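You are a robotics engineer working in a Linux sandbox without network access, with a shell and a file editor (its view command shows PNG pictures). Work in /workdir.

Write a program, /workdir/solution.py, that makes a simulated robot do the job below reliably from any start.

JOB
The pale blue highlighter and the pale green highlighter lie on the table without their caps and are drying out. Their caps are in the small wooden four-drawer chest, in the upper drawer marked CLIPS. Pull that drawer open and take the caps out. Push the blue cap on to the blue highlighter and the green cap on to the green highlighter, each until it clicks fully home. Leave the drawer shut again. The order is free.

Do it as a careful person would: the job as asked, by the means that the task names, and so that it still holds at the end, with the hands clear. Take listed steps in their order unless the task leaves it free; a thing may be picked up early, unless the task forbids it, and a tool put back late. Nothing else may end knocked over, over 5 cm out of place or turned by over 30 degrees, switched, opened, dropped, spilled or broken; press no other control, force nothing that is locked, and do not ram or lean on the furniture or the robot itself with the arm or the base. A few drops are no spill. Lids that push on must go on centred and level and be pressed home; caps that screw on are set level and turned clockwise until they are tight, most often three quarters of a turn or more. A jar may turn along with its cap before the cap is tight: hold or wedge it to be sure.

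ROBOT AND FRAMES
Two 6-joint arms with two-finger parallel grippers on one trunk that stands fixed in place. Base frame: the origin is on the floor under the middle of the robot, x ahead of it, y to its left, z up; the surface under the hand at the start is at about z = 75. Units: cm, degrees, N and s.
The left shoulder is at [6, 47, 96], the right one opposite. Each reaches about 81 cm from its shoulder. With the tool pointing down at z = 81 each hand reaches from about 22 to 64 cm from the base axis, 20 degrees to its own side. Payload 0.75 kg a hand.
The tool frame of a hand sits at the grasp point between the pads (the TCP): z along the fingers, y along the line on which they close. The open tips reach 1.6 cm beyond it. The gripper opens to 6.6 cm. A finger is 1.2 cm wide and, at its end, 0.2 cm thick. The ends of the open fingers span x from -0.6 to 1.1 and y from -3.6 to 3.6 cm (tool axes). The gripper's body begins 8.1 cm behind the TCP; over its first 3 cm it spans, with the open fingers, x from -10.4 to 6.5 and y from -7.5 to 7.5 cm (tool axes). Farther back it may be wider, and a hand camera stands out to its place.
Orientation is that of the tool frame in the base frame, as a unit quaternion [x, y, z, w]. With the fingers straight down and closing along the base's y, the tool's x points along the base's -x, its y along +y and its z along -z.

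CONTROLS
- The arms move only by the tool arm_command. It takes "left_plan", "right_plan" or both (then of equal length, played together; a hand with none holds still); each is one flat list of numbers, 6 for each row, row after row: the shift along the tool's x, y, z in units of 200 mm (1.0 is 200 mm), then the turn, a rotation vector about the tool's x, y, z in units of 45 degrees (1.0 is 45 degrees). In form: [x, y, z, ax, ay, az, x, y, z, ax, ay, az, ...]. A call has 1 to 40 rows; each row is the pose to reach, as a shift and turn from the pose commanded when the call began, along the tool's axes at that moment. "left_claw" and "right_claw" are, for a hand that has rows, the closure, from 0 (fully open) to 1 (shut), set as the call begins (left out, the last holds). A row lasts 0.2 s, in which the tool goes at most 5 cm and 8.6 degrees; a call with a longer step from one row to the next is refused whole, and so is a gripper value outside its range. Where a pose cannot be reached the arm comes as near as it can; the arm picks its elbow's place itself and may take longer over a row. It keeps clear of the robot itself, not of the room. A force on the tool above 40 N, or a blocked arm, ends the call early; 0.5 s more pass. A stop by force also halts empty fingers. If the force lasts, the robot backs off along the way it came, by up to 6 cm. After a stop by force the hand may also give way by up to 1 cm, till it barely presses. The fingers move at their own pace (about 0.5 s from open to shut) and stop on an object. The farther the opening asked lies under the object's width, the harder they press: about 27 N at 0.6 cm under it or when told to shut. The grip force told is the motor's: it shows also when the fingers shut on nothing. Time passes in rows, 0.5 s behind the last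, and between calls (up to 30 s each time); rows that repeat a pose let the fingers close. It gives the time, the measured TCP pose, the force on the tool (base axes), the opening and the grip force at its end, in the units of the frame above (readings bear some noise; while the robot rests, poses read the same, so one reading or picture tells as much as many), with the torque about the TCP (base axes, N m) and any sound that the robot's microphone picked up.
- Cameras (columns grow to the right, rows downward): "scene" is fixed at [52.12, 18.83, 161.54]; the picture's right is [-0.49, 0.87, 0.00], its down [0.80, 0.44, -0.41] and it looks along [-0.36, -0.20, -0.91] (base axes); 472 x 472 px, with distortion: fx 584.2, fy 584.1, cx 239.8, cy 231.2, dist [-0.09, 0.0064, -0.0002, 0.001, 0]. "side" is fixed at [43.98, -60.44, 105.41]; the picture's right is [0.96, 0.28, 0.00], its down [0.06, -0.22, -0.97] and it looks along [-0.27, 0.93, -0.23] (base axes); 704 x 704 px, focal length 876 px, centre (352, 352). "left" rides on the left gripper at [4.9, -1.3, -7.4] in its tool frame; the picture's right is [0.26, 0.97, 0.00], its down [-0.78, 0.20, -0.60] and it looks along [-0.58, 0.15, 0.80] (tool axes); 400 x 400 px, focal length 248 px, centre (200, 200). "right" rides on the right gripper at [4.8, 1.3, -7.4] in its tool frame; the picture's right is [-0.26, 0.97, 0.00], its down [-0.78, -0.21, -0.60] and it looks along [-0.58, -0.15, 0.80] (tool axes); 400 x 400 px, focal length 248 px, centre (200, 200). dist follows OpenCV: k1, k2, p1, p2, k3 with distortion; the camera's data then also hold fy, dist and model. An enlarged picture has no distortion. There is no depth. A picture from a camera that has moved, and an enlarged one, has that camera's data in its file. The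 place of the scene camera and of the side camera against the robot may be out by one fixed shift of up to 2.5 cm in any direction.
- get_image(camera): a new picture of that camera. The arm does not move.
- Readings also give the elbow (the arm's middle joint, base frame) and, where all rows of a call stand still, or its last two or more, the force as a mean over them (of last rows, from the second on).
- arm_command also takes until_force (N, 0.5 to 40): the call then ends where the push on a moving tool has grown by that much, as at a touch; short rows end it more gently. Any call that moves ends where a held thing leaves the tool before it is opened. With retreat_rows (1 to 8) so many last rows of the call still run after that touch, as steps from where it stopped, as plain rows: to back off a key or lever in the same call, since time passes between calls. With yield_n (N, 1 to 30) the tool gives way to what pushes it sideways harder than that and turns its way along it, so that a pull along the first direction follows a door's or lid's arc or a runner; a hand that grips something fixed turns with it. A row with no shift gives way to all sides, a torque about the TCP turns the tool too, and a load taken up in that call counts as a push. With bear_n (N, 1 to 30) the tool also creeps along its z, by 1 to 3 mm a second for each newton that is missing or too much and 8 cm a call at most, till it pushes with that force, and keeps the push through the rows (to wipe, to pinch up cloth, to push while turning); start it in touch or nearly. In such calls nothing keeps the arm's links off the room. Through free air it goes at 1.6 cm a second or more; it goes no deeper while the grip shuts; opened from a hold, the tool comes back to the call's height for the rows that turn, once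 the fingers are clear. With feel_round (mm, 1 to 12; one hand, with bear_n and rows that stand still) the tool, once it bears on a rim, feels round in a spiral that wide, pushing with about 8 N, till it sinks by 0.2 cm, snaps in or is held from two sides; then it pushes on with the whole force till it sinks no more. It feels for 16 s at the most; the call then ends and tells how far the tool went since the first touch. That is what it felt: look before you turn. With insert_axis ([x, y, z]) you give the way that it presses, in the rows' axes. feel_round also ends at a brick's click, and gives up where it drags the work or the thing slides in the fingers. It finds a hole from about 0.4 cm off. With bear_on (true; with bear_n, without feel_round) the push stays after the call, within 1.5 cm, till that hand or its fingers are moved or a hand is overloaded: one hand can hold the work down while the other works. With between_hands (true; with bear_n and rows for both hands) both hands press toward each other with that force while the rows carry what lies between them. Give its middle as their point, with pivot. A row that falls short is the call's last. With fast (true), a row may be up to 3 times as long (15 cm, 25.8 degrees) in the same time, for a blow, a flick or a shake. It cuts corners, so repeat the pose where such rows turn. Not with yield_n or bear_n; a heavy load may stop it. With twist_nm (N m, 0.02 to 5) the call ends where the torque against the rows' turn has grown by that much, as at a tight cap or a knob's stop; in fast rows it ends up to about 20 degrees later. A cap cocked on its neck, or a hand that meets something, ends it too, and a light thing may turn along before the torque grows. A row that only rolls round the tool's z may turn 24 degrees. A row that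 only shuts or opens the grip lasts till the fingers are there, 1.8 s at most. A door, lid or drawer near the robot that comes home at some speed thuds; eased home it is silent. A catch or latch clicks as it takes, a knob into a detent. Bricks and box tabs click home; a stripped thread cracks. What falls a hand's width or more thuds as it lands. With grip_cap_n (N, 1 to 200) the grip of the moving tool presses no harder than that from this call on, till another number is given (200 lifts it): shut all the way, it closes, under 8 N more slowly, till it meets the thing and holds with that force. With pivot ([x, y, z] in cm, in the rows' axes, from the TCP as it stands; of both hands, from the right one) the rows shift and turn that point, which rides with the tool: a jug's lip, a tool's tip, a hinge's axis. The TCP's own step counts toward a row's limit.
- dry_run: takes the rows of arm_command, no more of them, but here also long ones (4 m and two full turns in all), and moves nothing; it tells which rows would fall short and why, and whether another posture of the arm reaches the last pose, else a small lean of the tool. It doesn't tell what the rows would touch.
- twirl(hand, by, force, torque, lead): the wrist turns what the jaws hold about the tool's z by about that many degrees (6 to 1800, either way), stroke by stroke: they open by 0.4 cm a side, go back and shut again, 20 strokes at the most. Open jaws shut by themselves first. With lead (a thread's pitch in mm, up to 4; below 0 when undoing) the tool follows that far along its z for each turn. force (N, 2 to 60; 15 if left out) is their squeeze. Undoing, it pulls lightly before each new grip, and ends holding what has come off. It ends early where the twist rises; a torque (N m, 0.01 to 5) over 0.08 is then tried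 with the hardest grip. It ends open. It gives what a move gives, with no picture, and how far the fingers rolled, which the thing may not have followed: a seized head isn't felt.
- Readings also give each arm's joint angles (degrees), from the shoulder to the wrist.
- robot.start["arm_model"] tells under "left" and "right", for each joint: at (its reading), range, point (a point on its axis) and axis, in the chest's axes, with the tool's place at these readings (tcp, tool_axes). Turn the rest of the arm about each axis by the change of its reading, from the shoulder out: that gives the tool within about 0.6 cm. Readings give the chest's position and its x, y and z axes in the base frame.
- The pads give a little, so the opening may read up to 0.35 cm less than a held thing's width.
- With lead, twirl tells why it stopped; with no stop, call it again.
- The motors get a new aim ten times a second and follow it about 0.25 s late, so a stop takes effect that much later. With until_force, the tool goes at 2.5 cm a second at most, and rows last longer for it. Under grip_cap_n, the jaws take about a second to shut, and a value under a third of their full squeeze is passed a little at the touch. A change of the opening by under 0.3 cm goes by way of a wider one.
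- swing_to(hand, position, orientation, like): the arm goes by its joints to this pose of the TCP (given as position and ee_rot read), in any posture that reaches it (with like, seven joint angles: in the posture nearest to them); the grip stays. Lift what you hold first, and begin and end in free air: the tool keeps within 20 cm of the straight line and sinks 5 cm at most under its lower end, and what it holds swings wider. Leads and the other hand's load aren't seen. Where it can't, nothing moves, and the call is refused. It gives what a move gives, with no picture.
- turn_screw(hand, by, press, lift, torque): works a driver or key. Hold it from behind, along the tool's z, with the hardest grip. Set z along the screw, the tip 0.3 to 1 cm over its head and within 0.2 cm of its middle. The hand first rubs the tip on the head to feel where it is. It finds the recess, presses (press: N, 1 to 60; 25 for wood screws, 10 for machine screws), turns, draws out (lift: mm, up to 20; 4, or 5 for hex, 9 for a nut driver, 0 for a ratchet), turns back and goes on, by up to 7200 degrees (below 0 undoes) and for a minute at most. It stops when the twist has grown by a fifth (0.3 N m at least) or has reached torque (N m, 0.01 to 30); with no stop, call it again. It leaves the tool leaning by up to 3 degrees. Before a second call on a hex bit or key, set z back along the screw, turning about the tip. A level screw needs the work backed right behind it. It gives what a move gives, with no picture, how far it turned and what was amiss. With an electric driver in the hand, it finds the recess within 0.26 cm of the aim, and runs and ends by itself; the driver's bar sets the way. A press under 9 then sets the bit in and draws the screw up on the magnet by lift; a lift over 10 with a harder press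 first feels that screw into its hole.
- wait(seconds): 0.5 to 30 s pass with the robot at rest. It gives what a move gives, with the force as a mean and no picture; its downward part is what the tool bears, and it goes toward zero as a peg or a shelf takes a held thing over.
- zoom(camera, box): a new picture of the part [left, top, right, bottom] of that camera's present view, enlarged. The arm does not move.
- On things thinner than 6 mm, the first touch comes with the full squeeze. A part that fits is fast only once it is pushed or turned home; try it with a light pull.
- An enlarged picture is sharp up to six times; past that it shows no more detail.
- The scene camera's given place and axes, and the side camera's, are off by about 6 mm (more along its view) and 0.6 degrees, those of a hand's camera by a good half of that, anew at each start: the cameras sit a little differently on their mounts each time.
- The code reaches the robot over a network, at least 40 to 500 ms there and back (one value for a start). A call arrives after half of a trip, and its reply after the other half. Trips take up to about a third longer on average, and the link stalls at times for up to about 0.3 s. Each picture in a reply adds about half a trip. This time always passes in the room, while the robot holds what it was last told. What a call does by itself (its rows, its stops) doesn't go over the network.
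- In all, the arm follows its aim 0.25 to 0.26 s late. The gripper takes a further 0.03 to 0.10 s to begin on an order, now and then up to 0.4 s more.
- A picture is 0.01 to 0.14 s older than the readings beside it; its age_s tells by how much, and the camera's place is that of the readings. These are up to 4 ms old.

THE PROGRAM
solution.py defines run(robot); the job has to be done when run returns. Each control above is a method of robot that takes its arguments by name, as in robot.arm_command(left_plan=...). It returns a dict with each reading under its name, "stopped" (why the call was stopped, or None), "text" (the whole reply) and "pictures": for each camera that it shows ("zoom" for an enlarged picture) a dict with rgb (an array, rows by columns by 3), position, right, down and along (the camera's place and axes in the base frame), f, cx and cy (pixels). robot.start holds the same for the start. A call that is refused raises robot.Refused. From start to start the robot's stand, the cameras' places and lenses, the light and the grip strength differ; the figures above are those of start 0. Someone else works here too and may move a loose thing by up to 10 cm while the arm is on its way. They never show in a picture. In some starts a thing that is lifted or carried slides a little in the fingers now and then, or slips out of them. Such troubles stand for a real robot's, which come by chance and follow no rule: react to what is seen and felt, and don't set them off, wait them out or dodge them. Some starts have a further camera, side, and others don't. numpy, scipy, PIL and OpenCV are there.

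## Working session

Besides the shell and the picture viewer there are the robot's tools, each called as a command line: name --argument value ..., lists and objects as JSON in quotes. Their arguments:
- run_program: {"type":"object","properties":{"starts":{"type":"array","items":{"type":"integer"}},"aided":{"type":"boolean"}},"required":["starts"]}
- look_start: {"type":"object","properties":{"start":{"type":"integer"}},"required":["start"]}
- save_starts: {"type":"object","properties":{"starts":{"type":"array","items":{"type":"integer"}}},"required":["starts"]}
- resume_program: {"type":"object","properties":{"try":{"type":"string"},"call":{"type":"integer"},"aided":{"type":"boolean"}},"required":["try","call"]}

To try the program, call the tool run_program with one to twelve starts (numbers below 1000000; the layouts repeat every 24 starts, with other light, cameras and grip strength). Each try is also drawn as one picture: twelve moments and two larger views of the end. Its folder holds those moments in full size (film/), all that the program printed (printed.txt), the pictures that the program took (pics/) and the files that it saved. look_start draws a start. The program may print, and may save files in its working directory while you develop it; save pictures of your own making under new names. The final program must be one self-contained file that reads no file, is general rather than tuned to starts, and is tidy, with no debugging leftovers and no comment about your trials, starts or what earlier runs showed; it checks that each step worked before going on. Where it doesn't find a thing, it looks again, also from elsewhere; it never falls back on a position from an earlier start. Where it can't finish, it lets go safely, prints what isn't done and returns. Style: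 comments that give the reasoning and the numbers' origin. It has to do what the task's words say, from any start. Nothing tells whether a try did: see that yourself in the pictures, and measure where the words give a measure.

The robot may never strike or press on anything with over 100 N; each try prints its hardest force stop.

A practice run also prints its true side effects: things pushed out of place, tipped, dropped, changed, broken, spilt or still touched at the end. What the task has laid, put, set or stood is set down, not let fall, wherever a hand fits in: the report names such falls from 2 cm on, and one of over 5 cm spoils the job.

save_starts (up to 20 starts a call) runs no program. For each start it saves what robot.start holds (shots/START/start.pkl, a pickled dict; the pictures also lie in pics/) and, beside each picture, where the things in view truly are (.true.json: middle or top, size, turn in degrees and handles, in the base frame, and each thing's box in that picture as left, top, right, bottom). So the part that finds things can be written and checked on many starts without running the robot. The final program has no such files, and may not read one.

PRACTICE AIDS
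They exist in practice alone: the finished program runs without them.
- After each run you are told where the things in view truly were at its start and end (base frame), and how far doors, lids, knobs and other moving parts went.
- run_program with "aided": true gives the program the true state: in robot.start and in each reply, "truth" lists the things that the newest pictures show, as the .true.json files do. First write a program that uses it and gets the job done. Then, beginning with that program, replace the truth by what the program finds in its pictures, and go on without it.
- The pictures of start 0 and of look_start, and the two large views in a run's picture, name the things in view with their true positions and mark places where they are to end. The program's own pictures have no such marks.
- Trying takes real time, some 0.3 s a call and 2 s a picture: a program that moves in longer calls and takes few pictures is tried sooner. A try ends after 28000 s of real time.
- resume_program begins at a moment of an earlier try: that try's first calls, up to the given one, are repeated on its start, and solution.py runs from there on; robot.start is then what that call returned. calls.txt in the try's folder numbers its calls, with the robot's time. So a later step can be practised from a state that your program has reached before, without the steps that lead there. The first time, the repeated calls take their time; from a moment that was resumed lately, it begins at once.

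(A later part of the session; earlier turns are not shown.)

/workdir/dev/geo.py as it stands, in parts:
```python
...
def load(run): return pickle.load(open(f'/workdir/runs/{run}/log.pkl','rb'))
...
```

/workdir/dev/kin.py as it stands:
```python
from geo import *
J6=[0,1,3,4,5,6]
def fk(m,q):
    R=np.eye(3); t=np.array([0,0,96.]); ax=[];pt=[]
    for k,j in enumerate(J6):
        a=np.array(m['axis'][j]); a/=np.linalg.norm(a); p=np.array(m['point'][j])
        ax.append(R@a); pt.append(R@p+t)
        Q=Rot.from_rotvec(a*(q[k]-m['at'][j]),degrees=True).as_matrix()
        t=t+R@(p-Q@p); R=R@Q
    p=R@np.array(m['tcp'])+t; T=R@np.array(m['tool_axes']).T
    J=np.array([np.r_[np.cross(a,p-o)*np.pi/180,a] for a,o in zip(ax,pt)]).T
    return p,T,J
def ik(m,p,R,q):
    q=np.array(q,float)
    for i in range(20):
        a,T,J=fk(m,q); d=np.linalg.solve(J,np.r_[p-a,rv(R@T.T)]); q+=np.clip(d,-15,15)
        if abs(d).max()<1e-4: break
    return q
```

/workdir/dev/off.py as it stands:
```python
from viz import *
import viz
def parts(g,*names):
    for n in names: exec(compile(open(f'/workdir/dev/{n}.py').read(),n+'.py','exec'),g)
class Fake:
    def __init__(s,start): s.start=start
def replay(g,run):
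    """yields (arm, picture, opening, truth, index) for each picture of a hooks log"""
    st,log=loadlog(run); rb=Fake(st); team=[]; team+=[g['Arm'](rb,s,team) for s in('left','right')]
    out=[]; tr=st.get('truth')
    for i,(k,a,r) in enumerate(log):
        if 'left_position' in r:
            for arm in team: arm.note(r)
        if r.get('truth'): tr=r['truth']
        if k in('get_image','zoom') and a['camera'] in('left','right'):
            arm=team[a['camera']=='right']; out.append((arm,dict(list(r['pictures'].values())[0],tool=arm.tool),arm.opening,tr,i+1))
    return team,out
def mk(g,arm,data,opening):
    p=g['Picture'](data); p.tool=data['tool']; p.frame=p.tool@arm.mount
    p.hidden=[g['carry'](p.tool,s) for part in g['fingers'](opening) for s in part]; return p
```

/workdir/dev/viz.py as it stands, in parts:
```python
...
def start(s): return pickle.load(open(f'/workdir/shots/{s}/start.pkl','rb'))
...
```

```bash
cd /workdir/dev; sed -n 621,880p p6_task.py; cat hooks.py
```

```text
        def fits():
            for shift in rivals(shifts, sight.scores(frame, shifts @ axes.T, 0.2), 3):
                place = moved(frame, axes @ shift)
                view = toward(picture, place[:3, 3])
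                place = moved(place, view[:, 2] * ((frame - place)[:3, 3] @ view[:, 2]))
                # Each arm's readings may be turned by 6 degrees from the truth.
                for rough in sight.sweep(leant(place, (12, 12, 8), 4), view, (0.45, 0.45, 4), (0.11, 0.11, 1))[:4]:
                    guess = sight.sweep(leant(rough, (2, 2, 2), 2), view, (0.16, 0.16, 1), (0.08, 0.08, 0.5))[0]
                    near = CloseSight(picture.without([carry(guess, root) for root in roots]), shape + ends)
                    yield Fit([near], lambda x, guess=guess: [nudged(guess, x)], [0.5, 0.5, 0.5, 3, 3, 3], (6, 4, 3, 3))

        fit = best_of(fits(), 0.72)
        show(fit, "greet"); dbg("greet", difference(fit.frames[0], frame), fit.share, fit.seen)
        if fit.share[0] < 0.5:
            raise Trouble("the left camera does not find what the right hand holds")
        self.bridge = fit.frames[0] @ inverse(frame)

    def take_cap(self, gap):
        """The left hand takes a cap, as if it stood, that the right hand holds or that hangs on its pen at that gap."""
        cap = Thing(CAP, self.bridge @ self.holding(self.right) @ pose(Z * gap, self.twist))
        grip, way = moved(END_GRIP, Z * 0.15 * self.whim()), cap.frame[:3, 2]
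        self.take_hold(self.left, self.home_in(self.left, cap, self.fingers_of(self.right, self.bridge), grip, 3.4, way, 1.5), 3.4, way)
        self.ready.add(self.left)
        return way

    def hand_over(self):
        """Passes a cap that lay on its side from the right hand to the left."""
        left, right = self.team
        self.meet()
        axis = self.take_cap(0)
        self.origins[left] = pose(self.origins[right][:3, 3])
        del self.held[right]
        right.grip(3.0)
        left.move(moved(left.tool, axis * 6), 1.0)
        self.check_hands()

    # ------------------------------------------------------------ putting the cap on

    def see_joint(self, slack, again=True):
        """Fits pen and cap in both cameras at once; returns the cap's frame in the pen's."""
        left, right = self.team
        left.rest()
        self.check_hands()
        pen, cap, bridge = self.holding(right), self.holding(left), self.bridge
        sights = []
        for arm, other, pen_here, cap_here, across in ((right, left, pen, inverse(bridge) @ cap, inverse(bridge)), (left, right, bridge @ pen, cap, bridge)):
            picture = arm.look(np.vstack([carry(pen_here, box((-1.5, 1.5), (-1.5, 1.5), (-4,))), carry(cap_here, box((-1, 1), (-1, 1), (CAP_LENGTH + 0.5,)))]))
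            picture = picture.without(self.fingers_of(other, across))
            sights += [CloseSight(picture.without([carry(cap_here, CAP[0])]), PEN),
                       CloseSight(picture.without([carry(pen_here, solid) for solid in PEN[2:]]), CAP)]
        nib = pen @ pose(Z * NOSE)

        def sweep(rough, lean, reach, step):
            """Bridges near the rough one, best first, turned about the nib and shifted."""
            shifts = grid([reach] * 3, [step] * 3)
            tried = [rough @ guess @ inverse(nib) for guess in leant(nib, [lean] * 3, lean or 1)]
            scores = np.array([sights[1].scores(inverse(one) @ cap, -shifts @ one[:3, :3], step) + sights[2].scores(one @ pen, shifts, step)
                               for one in tried])
            return [pose(shifts[scores[k].argmax()]) @ tried[k] for k in np.argsort(-scores.max(1))]

        def fitted(start):
            def place(x):
                new_pen, new_cap, new_bridge = nudged(pen, x[:6]), nudged(cap, x[6:12]), start @ nudged(pen, x[12:]) @ inverse(pen)
                return [new_pen, inverse(new_bridge) @ new_cap, new_bridge @ new_pen, new_cap]

            return Fit(sights, place, [0.1, 0.05, 0.1, 1, 1, 1] * 2 + [0.3] * 3 + [min(4 * slack ** 1.5, 3)] * 3, (7, 5, 4, 3, 3))

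        def fits():
            yield fitted(sweep(bridge, 0, slack, max(slack / 14, 0.04))[0])
            for rough in sweep(bridge, 6, slack, 0.17)[:6]:  # seen end on, the pen has told little of how it leans
                yield fitted(sweep(rough, 2.5, 0.25, 0.08)[0])

        fit = best_of(fits(), 0.8)
        if fit.share[[0, 3]].min() < 0.62 and again:  # one of them has slid in its fingers
            show(fit, "joint"); dbg("TROUBLE slid?", fit.share)
            for arm in self.team:
                self.see_held(arm)
            return self.see_joint(max(slack, 1.0), False)
        if fit.share.min() < 0.4:
            show(fit, "joint"); dbg("TROUBLE lost", fit.share)
            raise Trouble("the cameras have lost sight of pen or cap")
        pen, _, pen_from_left, cap = fit.frames
        self.bridge = pen_from_left @ inverse(pen)
        self.held = {right: (PEN, inverse(right.tool) @ pen), left: (CAP, inverse(left.tool) @ cap)}
        joint = inverse(pen_from_left) @ cap
        show(fit, "joint"); dbg("joint", difference(joint, pose(axes=self.twist)), fit.share, fit.seen, "s", difference(self.bridge @ pen, bridge @ pen), true_joint())
        return joint

    def cap_at(self, gap, shift=(0, 0, 0)):
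        """The left hand's pose for the cap to be in line with the pen, that far from its shoulder."""
        return moved(self.bridge @ self.holding(self.right) @ pose(Z * gap, self.twist), shift) @ inverse(self.held[self.left][1])

    def insert(self):
        """Brings the nib into the cap's mouth. The hole leaves it 0.3 cm of play the thin way and 0.2 the wide way."""
        # The right camera sees the cap only from near by; while the bridge is rough, it is safer under the nib.
        axis = (self.bridge @ self.holding(self.right))[:3, 2]
        self.left.move(self.cap_at(3.9, 1.3 * unit(axis * axis[2] - Z)), 1.0)
        self.see_joint(1.7)
        gap, slack = 3.3, 0.7
        for _ in range(16):
            for step in (NOSE + 0.1, NOSE - 0.2, gap) if gap < NOSE else (gap,):
                self.left.move(self.cap_at(step), 0.4)
                self.check_hands()
            x, y, z = self.see_joint(slack)[:3, 3]
            if z < NOSE - 0.4 and abs(x) < 0.4 and abs(y) < 0.4:
                return
            slack = 0.5
            if gap < NOSE:  # the nib has met the rim
                gap = NOSE + 0.7
            else:
                gap = NOSE - 0.7 if z < NOSE + 0.7 and abs(x) < 0.17 and abs(y) < 0.13 else NOSE + 0.4
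        raise Trouble("the nib does not go into the cap")

    def press_home(self):
        """Both arms lean toward each other, so that the joint stays where it is, harder and harder till it snaps."""
        left, right = self.team
        left.heard = ""
        for gap in (0.7, 0.1):
            left.move(self.cap_at(gap), 0.3)
            self.see_joint(0.5)
        cap, pen, aims = self.holding(left), self.holding(right), (left.aim, right.aim)
        strains = left.strain(-cap[:3, 2], cap[:3, 3]), right.strain(pen[:3, 2], pen[:3, 3])

        def bear(start, end):
            plans = [[moved(aim, *np.split(strain * force, 2)) for force in np.linspace(start, end, 7)[1:]] for aim, strain in zip(aims, strains)]
            stopped = left.play(plans[0], None, plans[1])["stopped"]
            left.rest()
            self.check_hands()
            if stopped:
                raise Trouble("the push was stopped")

        force = 0
        while not self.clicked():
            if force == 30:  # the robot itself stops at 40 N, and its reading of force is 10 N out
                bear(force, 0)
                raise Trouble("the cap does not click home")
            force += 6
            bear(force - 6, force)
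        dbg("force", force)
        bear(force, force + 3)
        self.see_joint(0.3)
        bear(force + 3, force / 2)  # the cap comes off at a light pull, so some push stays till the fingers are open

    def clicked(self):
        heard = self.left.heard
        return max(heard.rfind("snap"), heard.rfind("click")) > heard.rfind("pop")

    def join(self):
        left, right = self.team
        self.meet()
        axis, cap, pen = (self.bridge @ self.holding(right))[:3, 2], self.held[left][1], self.held[right][1]
        try:
            self.insert()
            self.press_home()
        except Trouble:
            engaged = carry(inverse(self.bridge @ right.tool @ pen), carry(left.tool @ cap, Z * 0))[2] < NOSE
            left.move(moved(left.tool, axis * 7), 1.0, None if left in self.held else 3.4)
            if engaged and right in self.held and left not in self.held:
                self.take_cap(0.8)
                left.move(moved(left.tool, axis * 7), 1.0)
            raise
        del self.held[left]
        left.grip(3.0)
        left.move(left.tool @ pose(-Z * 7))
        if not self.clicked():
            raise Trouble("the cap has come off again")
        self.held[right] = CAPPED, self.held[right][1]
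        self.capped.add(self.colour)

    # ------------------------------------------------------------ the whole job

    def prepare(self):
        self.calibrate(self.right, [pose((x, y, 101), hand_axes(0, lean)) for x, y, lean in ((38, -20, 12), (42, -28, 30), (34, -12, 45))])
        self.calibrate(self.left, [pose((x, y, 105), hand_axes(0, lean)) for x, y, lean in ((24, 16, 28), (30, 24, 40), (26, 6, 15))])

    def lay_back(self):
        """Lays the capped pen where it was found, and makes sure that it lies there with its cap on."""
        right, home = self.right, self.homes[self.colour]
        for _ in range(2):
            laid = right in self.held
            if laid:
                origin = self.origins[right]  # it is to rest on the same facet as there
                place = pose(home[:3, 3], turn(Z * (heading(home[:3, 2]) - heading(origin[:3, 2]))) @ origin[:3, :3])
                if self.out > 1 and room([place @ inverse(self.held[right][1])], hand_points(WIDE), self.obstacles()) < 2:
                    self.slide_drawer(0)
                self.put_down(right, place)
            try:
                pen, others = self.find(CAPPED)
            except Trouble:
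                self.capped.remove(self.colour)
                self.strays[self.colour] = home[:3, 3]
                raise
            if pen.frame[:3, 2] @ home[:3, 2] < 0:  # capped, it looks the same both ways, and a fall does not swing it far
                pen = Thing(CAPPED, pen.frame @ end_for_end(CAPPED), pen.tint)
            dbg("laid", pen.middle - carry(home, middle_of(CAPPED)), angle(pen.frame[:3, 2], home[:3, 2]))
            if laid or np.linalg.norm((pen.frame - home)[:2, 3]) < 2 and angle(pen.frame[:3, 2], home[:3, 2]) < 15:
                return
            grip = self.choose_grip(right, pen, others, False, home)
            if not grip:
                return
            self.pick(right, pen, others, *grip)

    def do_pen(self):
        left, right = self.team
        self.check_hands()
        while self.colour not in self.capped:
            for arm in set(self.held) - self.ready:
                self.put_back(arm)
            if right in self.held and self.held[right][0] is CAP:
                self.hand_over()
            elif right not in self.held and (left in self.held or self.colour not in self.strays):
                self.fetch(PEN)  # first, as a rule: it can wait low over the table, where a fall does no harm
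            elif left not in self.held:
                self.fetch(CAP)
            else:
                self.join()
        self.lay_back()

    def free_hands(self):
        for arm in self.team:
            self.put_back(arm)

    def shut_drawer(self):
        if self.out > 0.3 or not self.views:
            self.slide_drawer(0)

    def persist(self, tries, step):
        """Whether the step worked out within so many tries. Each try begins from how things are then."""
        for self.setbacks in range(tries):
            try:
                if self.setbacks:
                    for arm in self.team:
                        arm.relax()
                step()
                return True
            except Trouble as trouble:
                dbg("TROUBLE", trouble, [t["centre"] + [t["yaw"], t["tilt"]] for t in truth("highlighter") + truth("highlighter cap")])
                print(f"Setback: {trouble}.")
        return False

    def do(self):
        """Does the job, and returns what is left undone."""
        if self.persist(3, self.prepare) and self.persist(4, self.open_drawer):
            for self.colour in COLOURS:
                if not self.persist(10, self.do_pen) and not self.persist(3, self.free_hands):
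                    break
        undone = [f"the {colour} highlighter is not capped" for colour in COLOURS if colour not in self.capped]
        if self.held:
            undone.append("no place was found to set down what is held")
        if self.out > 0.3 and not self.persist(4, self.shut_drawer):
            undone.append("the drawer is not shut")
        return undone


def run(robot):
    undone = Job(robot).do()
    print("Not done: " + "; ".join(undone) + "." if undone else "Both caps are on and the drawer is shut.")

# ======== development hooks
import pickle, sys, time, os
np.set_printoptions(precision=2, suppress=True, linewidth=220)
LOG=[]; TRUTH={}; STATE={}; JOB=[]; SHAPES=[id(PEN),id(CAP),id(CAPPED)]
_job_init=Job.__init__
def _spy_job(self,robot): _job_init(self,robot); JOB[:]=[self]
Job.__init__=_spy_job
class Spy:
    def __init__(s,r): s._r=r; s.start=r.start; s.Refused=r.Refused; s.t=0; s.n=0; s._keep(r.start)
    def _keep(s,r):
        if r.get('truth'): TRUTH['now']=r['truth']
        if 'time' in r: s.t=r['time']
    def __getattr__(s,k):
        f=getattr(s._r,k)
        def g(**a):
            s.n+=1
            if JOB and k in('zoom','get_image'):
                j=JOB[0]; STATE[s.n]=dict(mounts=[a.mount for a in j.team],held={a.side:(SHAPES.index(id(v[0])),v[1]) for a,v in j.held.items()},bridge=j.bridge,twist=j.twist,chest=j.chest,out=j.out)
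            r=f(**a); s._keep(r)
            LOG.append((k,a,{x:y for x,y in r.items()}))
            if r.get('stopped'): dbg('   STOP',r['stopped'])
            for key in r:
                if 'sound' in key or 'hear' in key: dbg('   SOUND',key,r[key])
            return r
        return g
def truth(name): return [t for t in TRUTH.get('now',[]) if t['name']==name]
def true_joint():
    P=[t for t in truth('highlighter') if t['centre'][2]>78]; C=[t for t in truth('highlighter cap') if t['tilt']>20 and t['centre'][2]>78]
    if not P or not C: return ''
    def d(t): a,b=np.radians([t['yaw'],t['tilt']]); g=np.sign(np.sin(a)); return np.array([g*np.cos(a)*np.sin(b),g*np.sin(a)*np.sin(b),np.cos(b)])
    p,c=P[0],C[0]; z=d(p); z=z*np.sign(z[1]); w=d(c); w=w*np.sign(w[1]); y=unit(np.cross(Z,z)); x=np.cross(y,z)
    v=np.array(c['centre'])-1.8*w-np.array(p['centre'])-3.45*z
    return f"TRUE {np.array([v@x,v@y,v@z])} {p['yaw']:.0f}/{p['tilt']} {c['yaw']:.0f}/{c['tilt']}"
NF=[0]
_fit_init=Fit.__init__
def _spy_fit(self,sights,place,spread,reaches,start=None):
    _fit_init(self,sights,place,spread,reaches,start)
    self._dbg=(sights,place(np.zeros(len(spread)) if start is None else np.array(start,float)))
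Fit.__init__=_spy_fit
def show(fit,name):
    sights,f0=fit._dbg; pics={}
    for s,a,b in zip(sights,f0,fit.frames):
        p=s.picture
        if id(p.rgb) not in pics:
            im=np.ascontiguousarray((255*(p.rgb[...,::-1]/255.)**.75).astype(np.uint8))
            pics[id(p.rgb)]=im
        im=pics[id(p.rgb)]
        pts,nr,fd,cl=s.edges(b,3); px=p.project(carry(b,pts)); ok=cl&(abs(((px-fd)*nr).sum(1))<1.5)
        for q,o in zip(px,ok): cv2.circle(im,(int(q[0]*8-4),int(q[1]*8-4)),5,(0,200,0) if o else (0,0,255),-1,cv2.LINE_AA,3)
    os.makedirs('dbg',exist_ok=True)
    for im in pics.values():
        NF[0]+=1
        cv2.putText(im,f'{np.round(fit.share,2)} {fit.seen}',(3,im.shape[0]-6),0,.42,(0,255,255),1,cv2.LINE_AA)
        cv2.imwrite(f'dbg/{NF[0]:03d}_{name}.jpg',im,[1,90])
SPY=[None]
def dbg(*a):
    with open('dbg.txt','a') as f: print(f'[{SPY[0].n} t={SPY[0].t:.0f}]',*a,file=f)
_run=run
def run(robot):
    SPY[0]=Spy(robot)
    try: _run(SPY[0])
    except Exception as e:
        import traceback; dbg(traceback.format_exc()); print('CRASH',repr(e))
    finally: pickle.dump((robot.start,LOG),open('log.pkl','wb')); pickle.dump(STATE,open('state.pkl','wb'))
```

```bash
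cd /workdir/dev; mkdir -p bak6; cp p[0-6]*.py bak6/; cat ed.py; for f in p[0-6]*.py; do awk -v f=$f 'length>120 && !/dbg\(|show\(/ {print f":"NR": "length}' $f; done | wc -l; for f in p[0-6]*.py; do awk -v f=$f 'length>120 && !/dbg\(|show\(/ {print substr(f,1,2)":"NR": "$0}' $f; done; python3 -c "import black" ; python3 -c "import yapf"; python3 -c "import autopep8"; python3 --version
```

```text
def sub(f,a,b,n=1):
    f='/workdir/dev/'+f; s=open(f).read(); assert s.count(a)>=1,(f,a); assert n==0 or s.count(a)==n,(f,a,s.count(a)); open(f,'w').write(s.replace(a,b))
def between(f,a,b,new):
    f='/workdir/dev/'+f; s=open(f).read(); assert s.count(a)==1,(a,s.count(a)); i=s.index(a); k=s.index(b,i); open(f,'w').write(s[:i]+new+s[k:])
89
p1:97:         near, far = (carry(pose(), at) @ hull.equations[:, :3].T + hull.equations[:, 3] + 0.01 for at in (camera, points))
p1:138:         return np.clip(sample(self.image, pixels - across, 0) - sample(self.image, pixels + across, 0), 0, 20 * self.contrast)
p1:144:         evidence = self.evidence(pixels, normals, 0.8 * step * self.picture.f / np.linalg.norm((frame - self.picture.frame)[:3, 3]))
p1:174:             parts = [np.linalg.norm(right * np.cos(way) + down * np.sin(way), axis=0) for way in np.arange(12) * np.pi / 12]
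p1:175:             self.maps[size] = np.array([cv2.GaussianBlur(cv2.dilate(((part / whole) ** 8 * whole ** 2 / (whole ** 2 + 0.025 ** 2)).astype(np.float32),
p1:176:                                                                     np.ones((size // 2 * 2 + 1,) * 2)), (0, 0), size / 2) for part in parts])
p1:178:         return self.maps[size][np.round(np.arctan2(normals[:, 1], normals[:, 0]) * 12 / np.pi).astype(int) % 12, row, column] - 0.15
p1:232:                                        for sight, frame, (points, normals, found, _) in zip(sights, place(values), edges)])
p3:17:     SPARE = np.array([15, 15, 33, 15, 15, 22])  # degrees that each joint may need for a correction of 5 cm and 10 degrees
p3:80:         """Poses on which all joints turn evenly to where the first posture would lead, with the hand rolled beforehand."""
p3:82:         end = self.first_joints + np.r_[np.zeros(5), heading(goal[:3, 0] @ tool[:3, :3]) * (effect[3:, 5] @ tool[:3, 2])]
p3:89:         stop bars that and a roundabout way is allowed. It begins where the arm is, or at start: (pose, joint angles)."""
p3:95:             if (spares > min(spares[0] - 0.02, 0)).all() and np.abs(difference(goal, self.kinematics(states[-1][0])[0])).max() < 0.5:
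p3:160:         reply = self.play([row for a, b in zip([self.aim] + aims, aims + aims[-1:]) for row in line(a, b, 4.5, 8)[1:]], opening)
p3:184:         """Sets the aim anew, to one that moves no joint. Rows count from the aim, so this clears any error in our record of it."""
p3:188:             self.call("swing_to", hand=self.side, position=aim[:3, 3].tolist(), like=np.insert(self.joints, 2, 0).tolist(),
p4:16:     places = picture.frame[:3, 3] * (1, 1, 0) + box(np.arange(6, 40, 1.0), np.arange(-22, 22, 0.8), TABLE + np.arange(-4, 4.1))
p4:46:         moving = [Sight(picture.without([carry(chest, TOP), carry(drawer, FRONT)]), RIMS, brightness, 0.01)] if out > 1 else []
p4:53:     return moving, fixed + [Sight(rest, [label], paper, 0.03) for label in labels] + [Sight(rest, [CHEST], woodness, 0.012)]
p4:73:     fit.out, fit.overall = out, min(fit.overall, fit.share[:len(moving)] @ fit.seen[:len(moving)] / max(fit.seen[:len(moving)].sum(), 1))
p4:104:         letters.append(cv2.resize(cell[top:top + height, left - margin:left + width + margin], (20, 30), interpolation=cv2.INTER_AREA))
p4:107:                                  cv2.GaussianBlur(cv2.resize(written, (width, height), interpolation=cv2.INTER_AREA), (0, 0), 1.5),
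p4:108:                                  cv2.TM_CCOEFF_NORMED).max() for width in range(70, 120, 2) for height in range(20, 34, 2))
p4:165:         rays = np.c_[(pixels - picture.centre) / picture.f, np.ones(len(pixels))] @ (ground[:3, :3].T @ picture.frame[:3, :3]).T
p4:178:             scores = np.array([sample(filled, picture.project(carry(ground, places[:, None] + inner @ axes.T)), 0).mean(-1)
p4:198:     return cv2.morphologyEx(image, cv2.MORPH_TOPHAT, cv2.getStructuringElement(cv2.MORPH_ELLIPSE, (int(width) | 1,) * 2))
p4:204:     mask = (standing_out(brightness(rgb), 3.8 * picture.f / (picture.frame[2, 3] - TABLE)) > 0.4) & (coolness(rgb) > -0.15)
p4:205:     things = search(picture, mask, pose(Z * TABLE), 0.7, [(PEN, LYING), (CAPPED, LYING), (CAP, LYING), (CAP, STANDING)], brightness)
p4:216:     caps = [cap for level in (0.28, 0.2, 0.12) for cap in search(picture, image > level, floor, 0.08, [(CAP, STANDING), (CAP, LYING)], coolness)]
p4:218:     caps = [cap for cap in caps if (cap.share > 0.7 or not upright(cap.frame)) and abs(carry(inverse(floor), cap.middle)[1]) < 5]
p4:221:     return [cap for k, cap in enumerate(caps) if all(np.linalg.norm(pixels[k] - better) > 1.3 * scale for better in pixels[:k])]
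p5:8: STAND = pose(), box((-50, 17.5), (-100, 100), (0, 85))  # the plate that bears the arms, with 1.5 cm added for their error
p5:13:     points = [box(*np.linspace(part.min(0), part.max(0), count).T) for part, count in ((BODY, 6), (CAMERA, 3), (WRIST, 4))]
p5:33:     return [(tool, part) for part in (BODY, CAMERA, WRIST, box((-2.2, 2.2), (-3.5, 3.5), (-8.1, -2.5)), box((-1, 1.5), (-2, 2), (-2.5, 1.6)))]
p5:41:             + [(drawer, part) for part in (FRONT, box((-2, 0), (-0.75, 0.75), (9.7, 11.3)), box((0, 12), (-5.5, 5.5), (7.4, 7.6)),
p5:42:                                            box((0, 12), (-5.5, -5.1), (7.8, 13.5)), box((0, 12), (5.1, 5.5), (7.8, 13.5)))])
p5:76:             yield tool, THIN if spin % 180 else WIDE, 0.2 * tool[1, 0] - 0.2 * (spin % 180 > 0) - 0.02 * abs(roll) - 0.004 * abs(lean - 20)
p5:82:         spots, spins, leans = middle + np.array([0] if short else [0, -3.2, 3]), (0, 180) + (90, 270) * short, (0, 15, -15, 30, -30)
p5:87:     for (spin, lean, roll), spot in product(box(spins, leans, (0, -10, 10, -20, 20) + (-30, 30) * (not for_joining)), spots):
p6:75:             stops = [arm.tool] + [moved(end, Z * (height - end[2, 3])) if end[2, 3] < height else end for end in (arm.tool, goal)] + [goal]
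p6:80:                 swing = room(legs[1], points, self.obstacles()) if np.linalg.norm(difference(goal, arm.tool)[3:]) > 40 else np.inf
p6:121:         _, chest = min(self.views, key=lambda view: np.linalg.norm(difference(view[0], tool) / (1, 1, 1, 5, 5, 5)) // 3, default=(None, self.chest))
p6:159:                 likeness = [word_likeness(self.left.look(carry(label, LABEL * 1.4)), label, "CLIPS") for label in labels]
p6:215:         things = sorted((thing for thing in things if np.isfinite(thing.tint)), key=lambda thing: -thing.seen * thing.share ** 4)[:2]
p6:216:         if len(things) == 2 and min(thing.share for thing in things) > 0.7 and abs(things[0].tint - things[1].tint) > 0.08:
p6:250:         self.pens.update(self.sort(arm, [thing for thing in self.others if thing.shape is not CAP and thing.share > 0.9]))
p6:272:         # A fit that has moved far has taken a shadow for part of the cap. In doubt, it lies the way that is easy to take.
p6:273:         best = max(tried, key=lambda thing: thing.share - 0.03 * np.linalg.norm(thing.middle - cap.middle) + 0.02 * thing.frame[1, 2])
p6:275:         return Thing(CAP, moved(best.frame, cap.middle - best.middle), cap.tint) if best.share > (0.55 if cap.high else 0.7) else None
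p6:280:         places = [self.on_table(x, y) for x, y in ((-0.5, -23), (-8, -17), (-8, -30), (6, -26), (-3, -40), (-3, -54), (-9, -6), (-9, 6), (-9, 18))]
p6:281:         last = self.strays.get(self.colour) if shape is CAP else carry(self.homes[self.colour], Z * -3) if shape is CAPPED else None
p6:291:             fitting = [thing for thing in things if thing.shape is shape and (thing.high or thing.share > (0.85 if shape is CAP else 0.8))]
p6:307:         obstacles.append(table(carry(thing.frame, np.vstack(thing.shape))[:, 2].min() - 0.65))  # the soft arm may brush it
p6:313:                     options.append((worth + min(free, 0.5) + 0.12 * (opening - width) + 0.05 * self.whim(), tool, width, opening))
p6:318:             there = tool if bound_for is None else moved(tool, (bound_for - thing.frame)[:3, 3], Z * (heading(bound_for[:3, 2]) - heading(thing.frame[:3, 2])))
p6:320:             clear = arm is self.left or room([tool], spread_over([BODY]), furniture(self.chest, self.column, self.out)) > 3
p6:364:         homes = [Thing(CAPPED, home) for colour, home in self.homes.items() if colour != self.colour or thing.shape is CAP]
p6:373:             place = Thing(thing.shape, pose(self.on_table(x, y, height), turn(Z * yaw)) @ pose(-thing.middle) @ thing.frame)
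p6:375:                     and room([place.frame @ grip], hand_points(4), obstacles) > 1 and arm.reaches(place.frame @ grip, 0.2)):
p6:379:         """Moves a thing that has come to lie awkwardly to where it can be taken for the joining, with whichever hand can
p6:384:             moves += [(helper, grip, place) for place in islice(self.free_places(helper, thing, grip[0]), 150)] if grip else []
p6:397:         picture = arm.look(carry(thing.frame, np.vstack(thing.shape))[:, None] + box(*[(-slack - 0.5, slack + 0.5)] * 3)).without(hidden)
p6:412:             guess = sight.sweep(swung(near, range(-9, 10, 3)), toward(sight.picture, near.middle), (1.2, 1.2, 2), (0.12, 0.12, 0.5))[0]
p6:415:         tried = [found for found in tried if found.share > 0.75 and abs(found.tint - thing.tint) < 0.15]  # the colours are 0.25 apart
p6:422:         place follows what is seen: turned, it would lose the room that was planned for it, and the pads square the thing."""
p6:430:             # With its axes 6 degrees off, the hand strays by 1 mm for each cm. A share of what it strayed on one stage is
p6:470:         return self.home_in(arm, thing, [carry(other.frame, other.shape[0]) for other in others], grip, opening, way, 2 if thing.high else 1.2)
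p6:490:         # Lengthwise it slides, and is taken by the nearer end; crosswise it rolls away under the tips, so these start behind.
p6:499:                 self.come_down(arm, thing, others, inverse(thing.frame) @ moved(tool, way * 2.5), 0)  # lower, they would hide it
p6:542:         """Finds how the thing sits in the fingers now, and tells by how many degrees it has pivoted between the pads."""
p6:553:             guesses.append((0.03 if start is frame else 0.06, start, sight.sweep(pivoted, arm.tool[:3, :3], (1.3, 0.08, 1.3), (0.08, 0.08, 0.08))[0]))
p6:554:         fits = [(doubt, start, Fit([sight], lambda x, guess=guess: [nudged(guess, x)], [0.3, 0.1, 0.3, 2, 5, 2], (6, 4, 3, 3)))
p6:573:         spins = [180 - heading(carry(inverse(frame), arm.mount[:3, 3] * (1, 0, 1))) for arm, frame in ((self.right, pen), (self.left, cap))]
p6:585:                 options.append((height - apart + 0.6 * abs(x + 2) + 0.05 * (abs(yaw) + abs(rise - 20)) + 2 * self.whim(), frame, tools))
p6:588:                     and self.right.reaches(right, 0.5) and self.left.reaches(lefts[0], 1) and self.left.reaches(lefts[1], 0.5)):
p6:594:         """Brings the left hand to 7 cm before what the right hand holds: with its cap, or open and ready to take one."""
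p6:618:         ends, roots = ([carry(inverse(self.held[right][1]), solid) for solid in part] for part in fingers(right.opening))
p6:643:         self.take_hold(self.left, self.home_in(self.left, cap, self.fingers_of(self.right, self.bridge), grip, 3.4, way, 1.5), 3.4, way)
p6:667:         for arm, other, pen_here, cap_here, across in ((right, left, pen, inverse(bridge) @ cap, inverse(bridge)), (left, right, bridge @ pen, cap, bridge)):
p6:668:             picture = arm.look(np.vstack([carry(pen_here, box((-1.5, 1.5), (-1.5, 1.5), (-4,))), carry(cap_here, box((-1, 1), (-1, 1), (CAP_LENGTH + 0.5,)))]))
p6:678:             scores = np.array([sights[1].scores(inverse(one) @ cap, -shifts @ one[:3, :3], step) + sights[2].scores(one @ pen, shifts, step)
p6:684:                 new_pen, new_cap, new_bridge = nudged(pen, x[:6]), nudged(cap, x[6:12]), start @ nudged(pen, x[12:]) @ inverse(pen)
p6:687:             return Fit(sights, place, [0.1, 0.05, 0.1, 1, 1, 1] * 2 + [0.3] * 3 + [min(4 * slack ** 1.5, 3)] * 3, (7, 5, 4, 3, 3))
p6:712:         return moved(self.bridge @ self.holding(self.right) @ pose(Z * gap, self.twist), shift) @ inverse(self.held[self.left][1])
p6:746:             plans = [[moved(aim, *np.split(strain * force, 2)) for force in np.linspace(start, end, 7)[1:]] for aim, strain in zip(aims, strains)]
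p6:794:         self.calibrate(self.right, [pose((x, y, 101), hand_axes(0, lean)) for x, y, lean in ((38, -20, 12), (42, -28, 30), (34, -12, 45))])
p6:795:         self.calibrate(self.left, [pose((x, y, 105), hand_axes(0, lean)) for x, y, lean in ((24, 16, 28), (30, 24, 40), (26, 6, 15))])
p6:805:                 if self.out > 1 and room([place @ inverse(self.held[right][1])], hand_points(WIDE), self.obstacles()) < 2:
p6:814:             if pen.frame[:3, 2] @ home[:3, 2] < 0:  # capped, it looks the same both ways, and a fall does not swing it far
Python 3.13.15Traceback (most recent call last):
  File "<string>", line 1, in <module>
    import black
ModuleNotFoundError: No module named 'black'
Traceback (most recent call last):
  File "<string>", line 1, in <module>
    import yapf
ModuleNotFoundError: No module named 'yapf'
Traceback (most recent call last):
  File "<string>", line 1, in <module>
    import autopep8
ModuleNotFoundError: No module named 'autopep8'
```

```bash
cd /workdir; grep -il "stiff" dev/*.py dev/*.md 2>/dev/null; python3 - <<'E'
import pickle,glob,collections
c=collections.Counter()
fs=glob.glob('shots/*/start.pkl')
for f in fs:
    s=pickle.load(open(f,'rb'))
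    for k,p in s['pictures'].items(): c[k,'dist' in p, p['rgb'].shape[0] if k in('left','right') else 0]+=1
print(len(fs),c)
c=collections.Counter()
for f in glob.glob('runs/03[012]*/log.pkl'):
    s=pickle.load(open(f,'rb'))[0]
    for k,p in s['pictures'].items(): c[k,'dist' in p, p['rgb'].shape[0] if k in('left','right') else 0]+=1
print(c)
E
ls dev | tr '\n' ' '; grep -n "\.ray(\|k1\|begin\b\|depth" dev/p[0-6]*.py
```

```text
dev/p3_arm.py
24 Counter({('scene', True, 0): 24, ('right', False, 400): 24, ('left', False, 400): 24, ('side', False, 0): 24})
Counter({('scene', True, 0): 36, ('right', False, 400): 36, ('left', False, 400): 36, ('side', False, 0): 36})
bak bak2 bak3 bak4 bak5 bak6 crop.py d.sh drawers.pkl e1.py e10.py e2.py e3.py e4.py e5.py e6.py e7.py e8.py e9.py ed.py fin.sh g1.py g2.py g3.py g4.py g5.py geo.py head.py hooks.py inj.py kin.py lib0.py mk.sh mont.py off.py old_p6_a.py old_p6_b.py old_p6_c.py p0_geom.py p1_fit.py p2_shapes.py p3_arm.py p4_find.py p5_plan.py p6_task.py rp.py s.sh shapefit.py t1.py t10.py t11.py t12.py t13.py t14.py t15.py t16.py t17.py t18.py t19.py t2.py t20.py t21.py t22.py t23.py t24.py t25.py t26.py t27.py t28.py t29.py t3.py t30.py t31.py t32.py t33.py t34.py t35.py t36.py t37.py t38.py t39.py t4.py t40.py t41.py t42.py t43.py t44.py t45.py t46.py t47.py t48.py t49.py t49b.py t5.py t50.py t51.py t52.py t53.py t6.py t60.py t61.py t62.py t63.py t7.py t8.py t9.py tr.py viz.py dev/p1_fit.py:11:        self.k1 = data["dist"][0] if "dist" in data else 0.0
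dev/p1_fit.py:24:        if self.k1:
dev/p1_fit.py:25:            flat = flat * (1 + self.k1 * np.minimum((flat ** 2).sum(-1, keepdims=True), 1.0))
dev/p3_arm.py:179:        """Sets the fingers and waits for them: they need up to 0.5 s to begin and 0.5 s to go."""
dev/p6_task.py:191:        way, begin = -unit(self.chest[:3, 0] * (1, 1, 0)), left.tool
dev/p6_task.py:194:            left.move(moved(begin, way * (near - self.out)), 0.6)  # 3 cm a second leaves the caps standing
dev/p6_task.py:195:        left.push(way * (beyond - self.out - (left.tool - begin)[:3, 3] @ way), 0.2 if goal else 0.08)
dev/p6_task.py:196:        self.out = float(np.clip(self.out + (left.tool - begin)[:3, 3] @ way, 0, TRAVEL))
dev/p6_task.py:197:        dbg("slid", difference(left.tool, begin), left.opening)
dev/p6_task.py:514:        for depth in np.arange(0.6, 5, 0.6):  # the arm gives 1 cm to 5 N, so the touch shows as a lag, and is light
dev/p6_task.py:518:            if depth > 1.5 and top - arm.tool[2, 3] < depth - 0.5 and before - arm.tool[2, 3] < 0.35:
dev/p6_task.py:520:        dbg("put", depth, difference(self.holding(arm), place))
```

```bash
cd /workdir/dev; grep -l "lag\|torque" t*.py e*.py g*.py kin.py off.py | head -20; grep -n "ft_torque" t*.py e*.py kin.py | head; grep -n "STIFFNESS" bak*/p3_arm.py | head -4; sed -n 1,40p inj.py
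```

```text
t15.py
t16.py
t18.py
t19.py
t25.py
t43.py
t16.py:14:        tau=np.degrees(eff[:3].T@A.force)/100+eff[3:].T@np.array(r[side+'_ft_torque'])
bak/p3_arm.py:16:    STIFFNESS = np.array([3.0, 3.7, 6.0, 1.0, 2.1, 1.0])  # N m for each degree that it leads by more
bak/p3_arm.py:124:        return effect @ (effect.T @ load / self.STIFFNESS)
bak2/p3_arm.py:16:    STIFFNESS = np.array([3.0, 3.7, 6.0, 1.0, 2.1, 1.0])  # N m for each degree that it leads by more
bak2/p3_arm.py:124:        return effect @ (effect.T @ load / self.STIFFNESS)

# ======== practice only: lets the cap or the pen go at chosen moments, to exercise the recovery
def _inject(name, arm_side, when=1):
    old = getattr(Job, name); count = [0]
    def new(self, *a, **k):
        count[0] += 1
        arm = getattr(self, arm_side)
        if count[0] == when and arm in self.held:
            dbg("TROUBLE (practice drop)", name); arm.grip(3.0); arm.grip(0); arm.grip(0); self.check_hands()
        return old(self, *a, **k)
    setattr(Job, name, new)

def _resume(runname, call, colour, capped=()):
    """for resume_program: takes over the knowledge that the earlier try had at that call"""
    def do(self):
        S = pickle.load(open(f'/workdir/runs/{runname}/state.pkl', 'rb')); t = S[min(k for k in S if k >= call)]
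        for a, m in zip(self.team, t['mounts']): a.mount = m
        self.held = {a: ([PEN, CAP, CAPPED][t['held'][a.side][0]], t['held'][a.side][1]) for a in self.team if a.side in t['held']}
        self.chest, self.out = t['chest'], t['out']; self.views = [(self.left.tool, self.chest)]
        self.capped = set(capped); self.colour = colour
        for a in self.team:
            a.note(NOW[0]); a.relax()
            if a in self.held:
                self.ready.add(a); self.origins[a] = moved(self.holding(a), -Z * 3)
                if self.held[a][0] is PEN: self.homes[colour] = self.origins[a] @ pose(Z * (NOSE - CAP_LENGTH))
        ok = self.persist(4, self.do_pen)
        return [] if ok else ['failed']
    Job.do = do
    old = Spy.__init__
    def init(s, r):
        old(s, r); NOW[:] = [r.start]; s.start = pickle.load(open(f'/workdir/runs/{runname}/log.pkl', 'rb'))[0]
    Spy.__init__ = init
NOW = []
```

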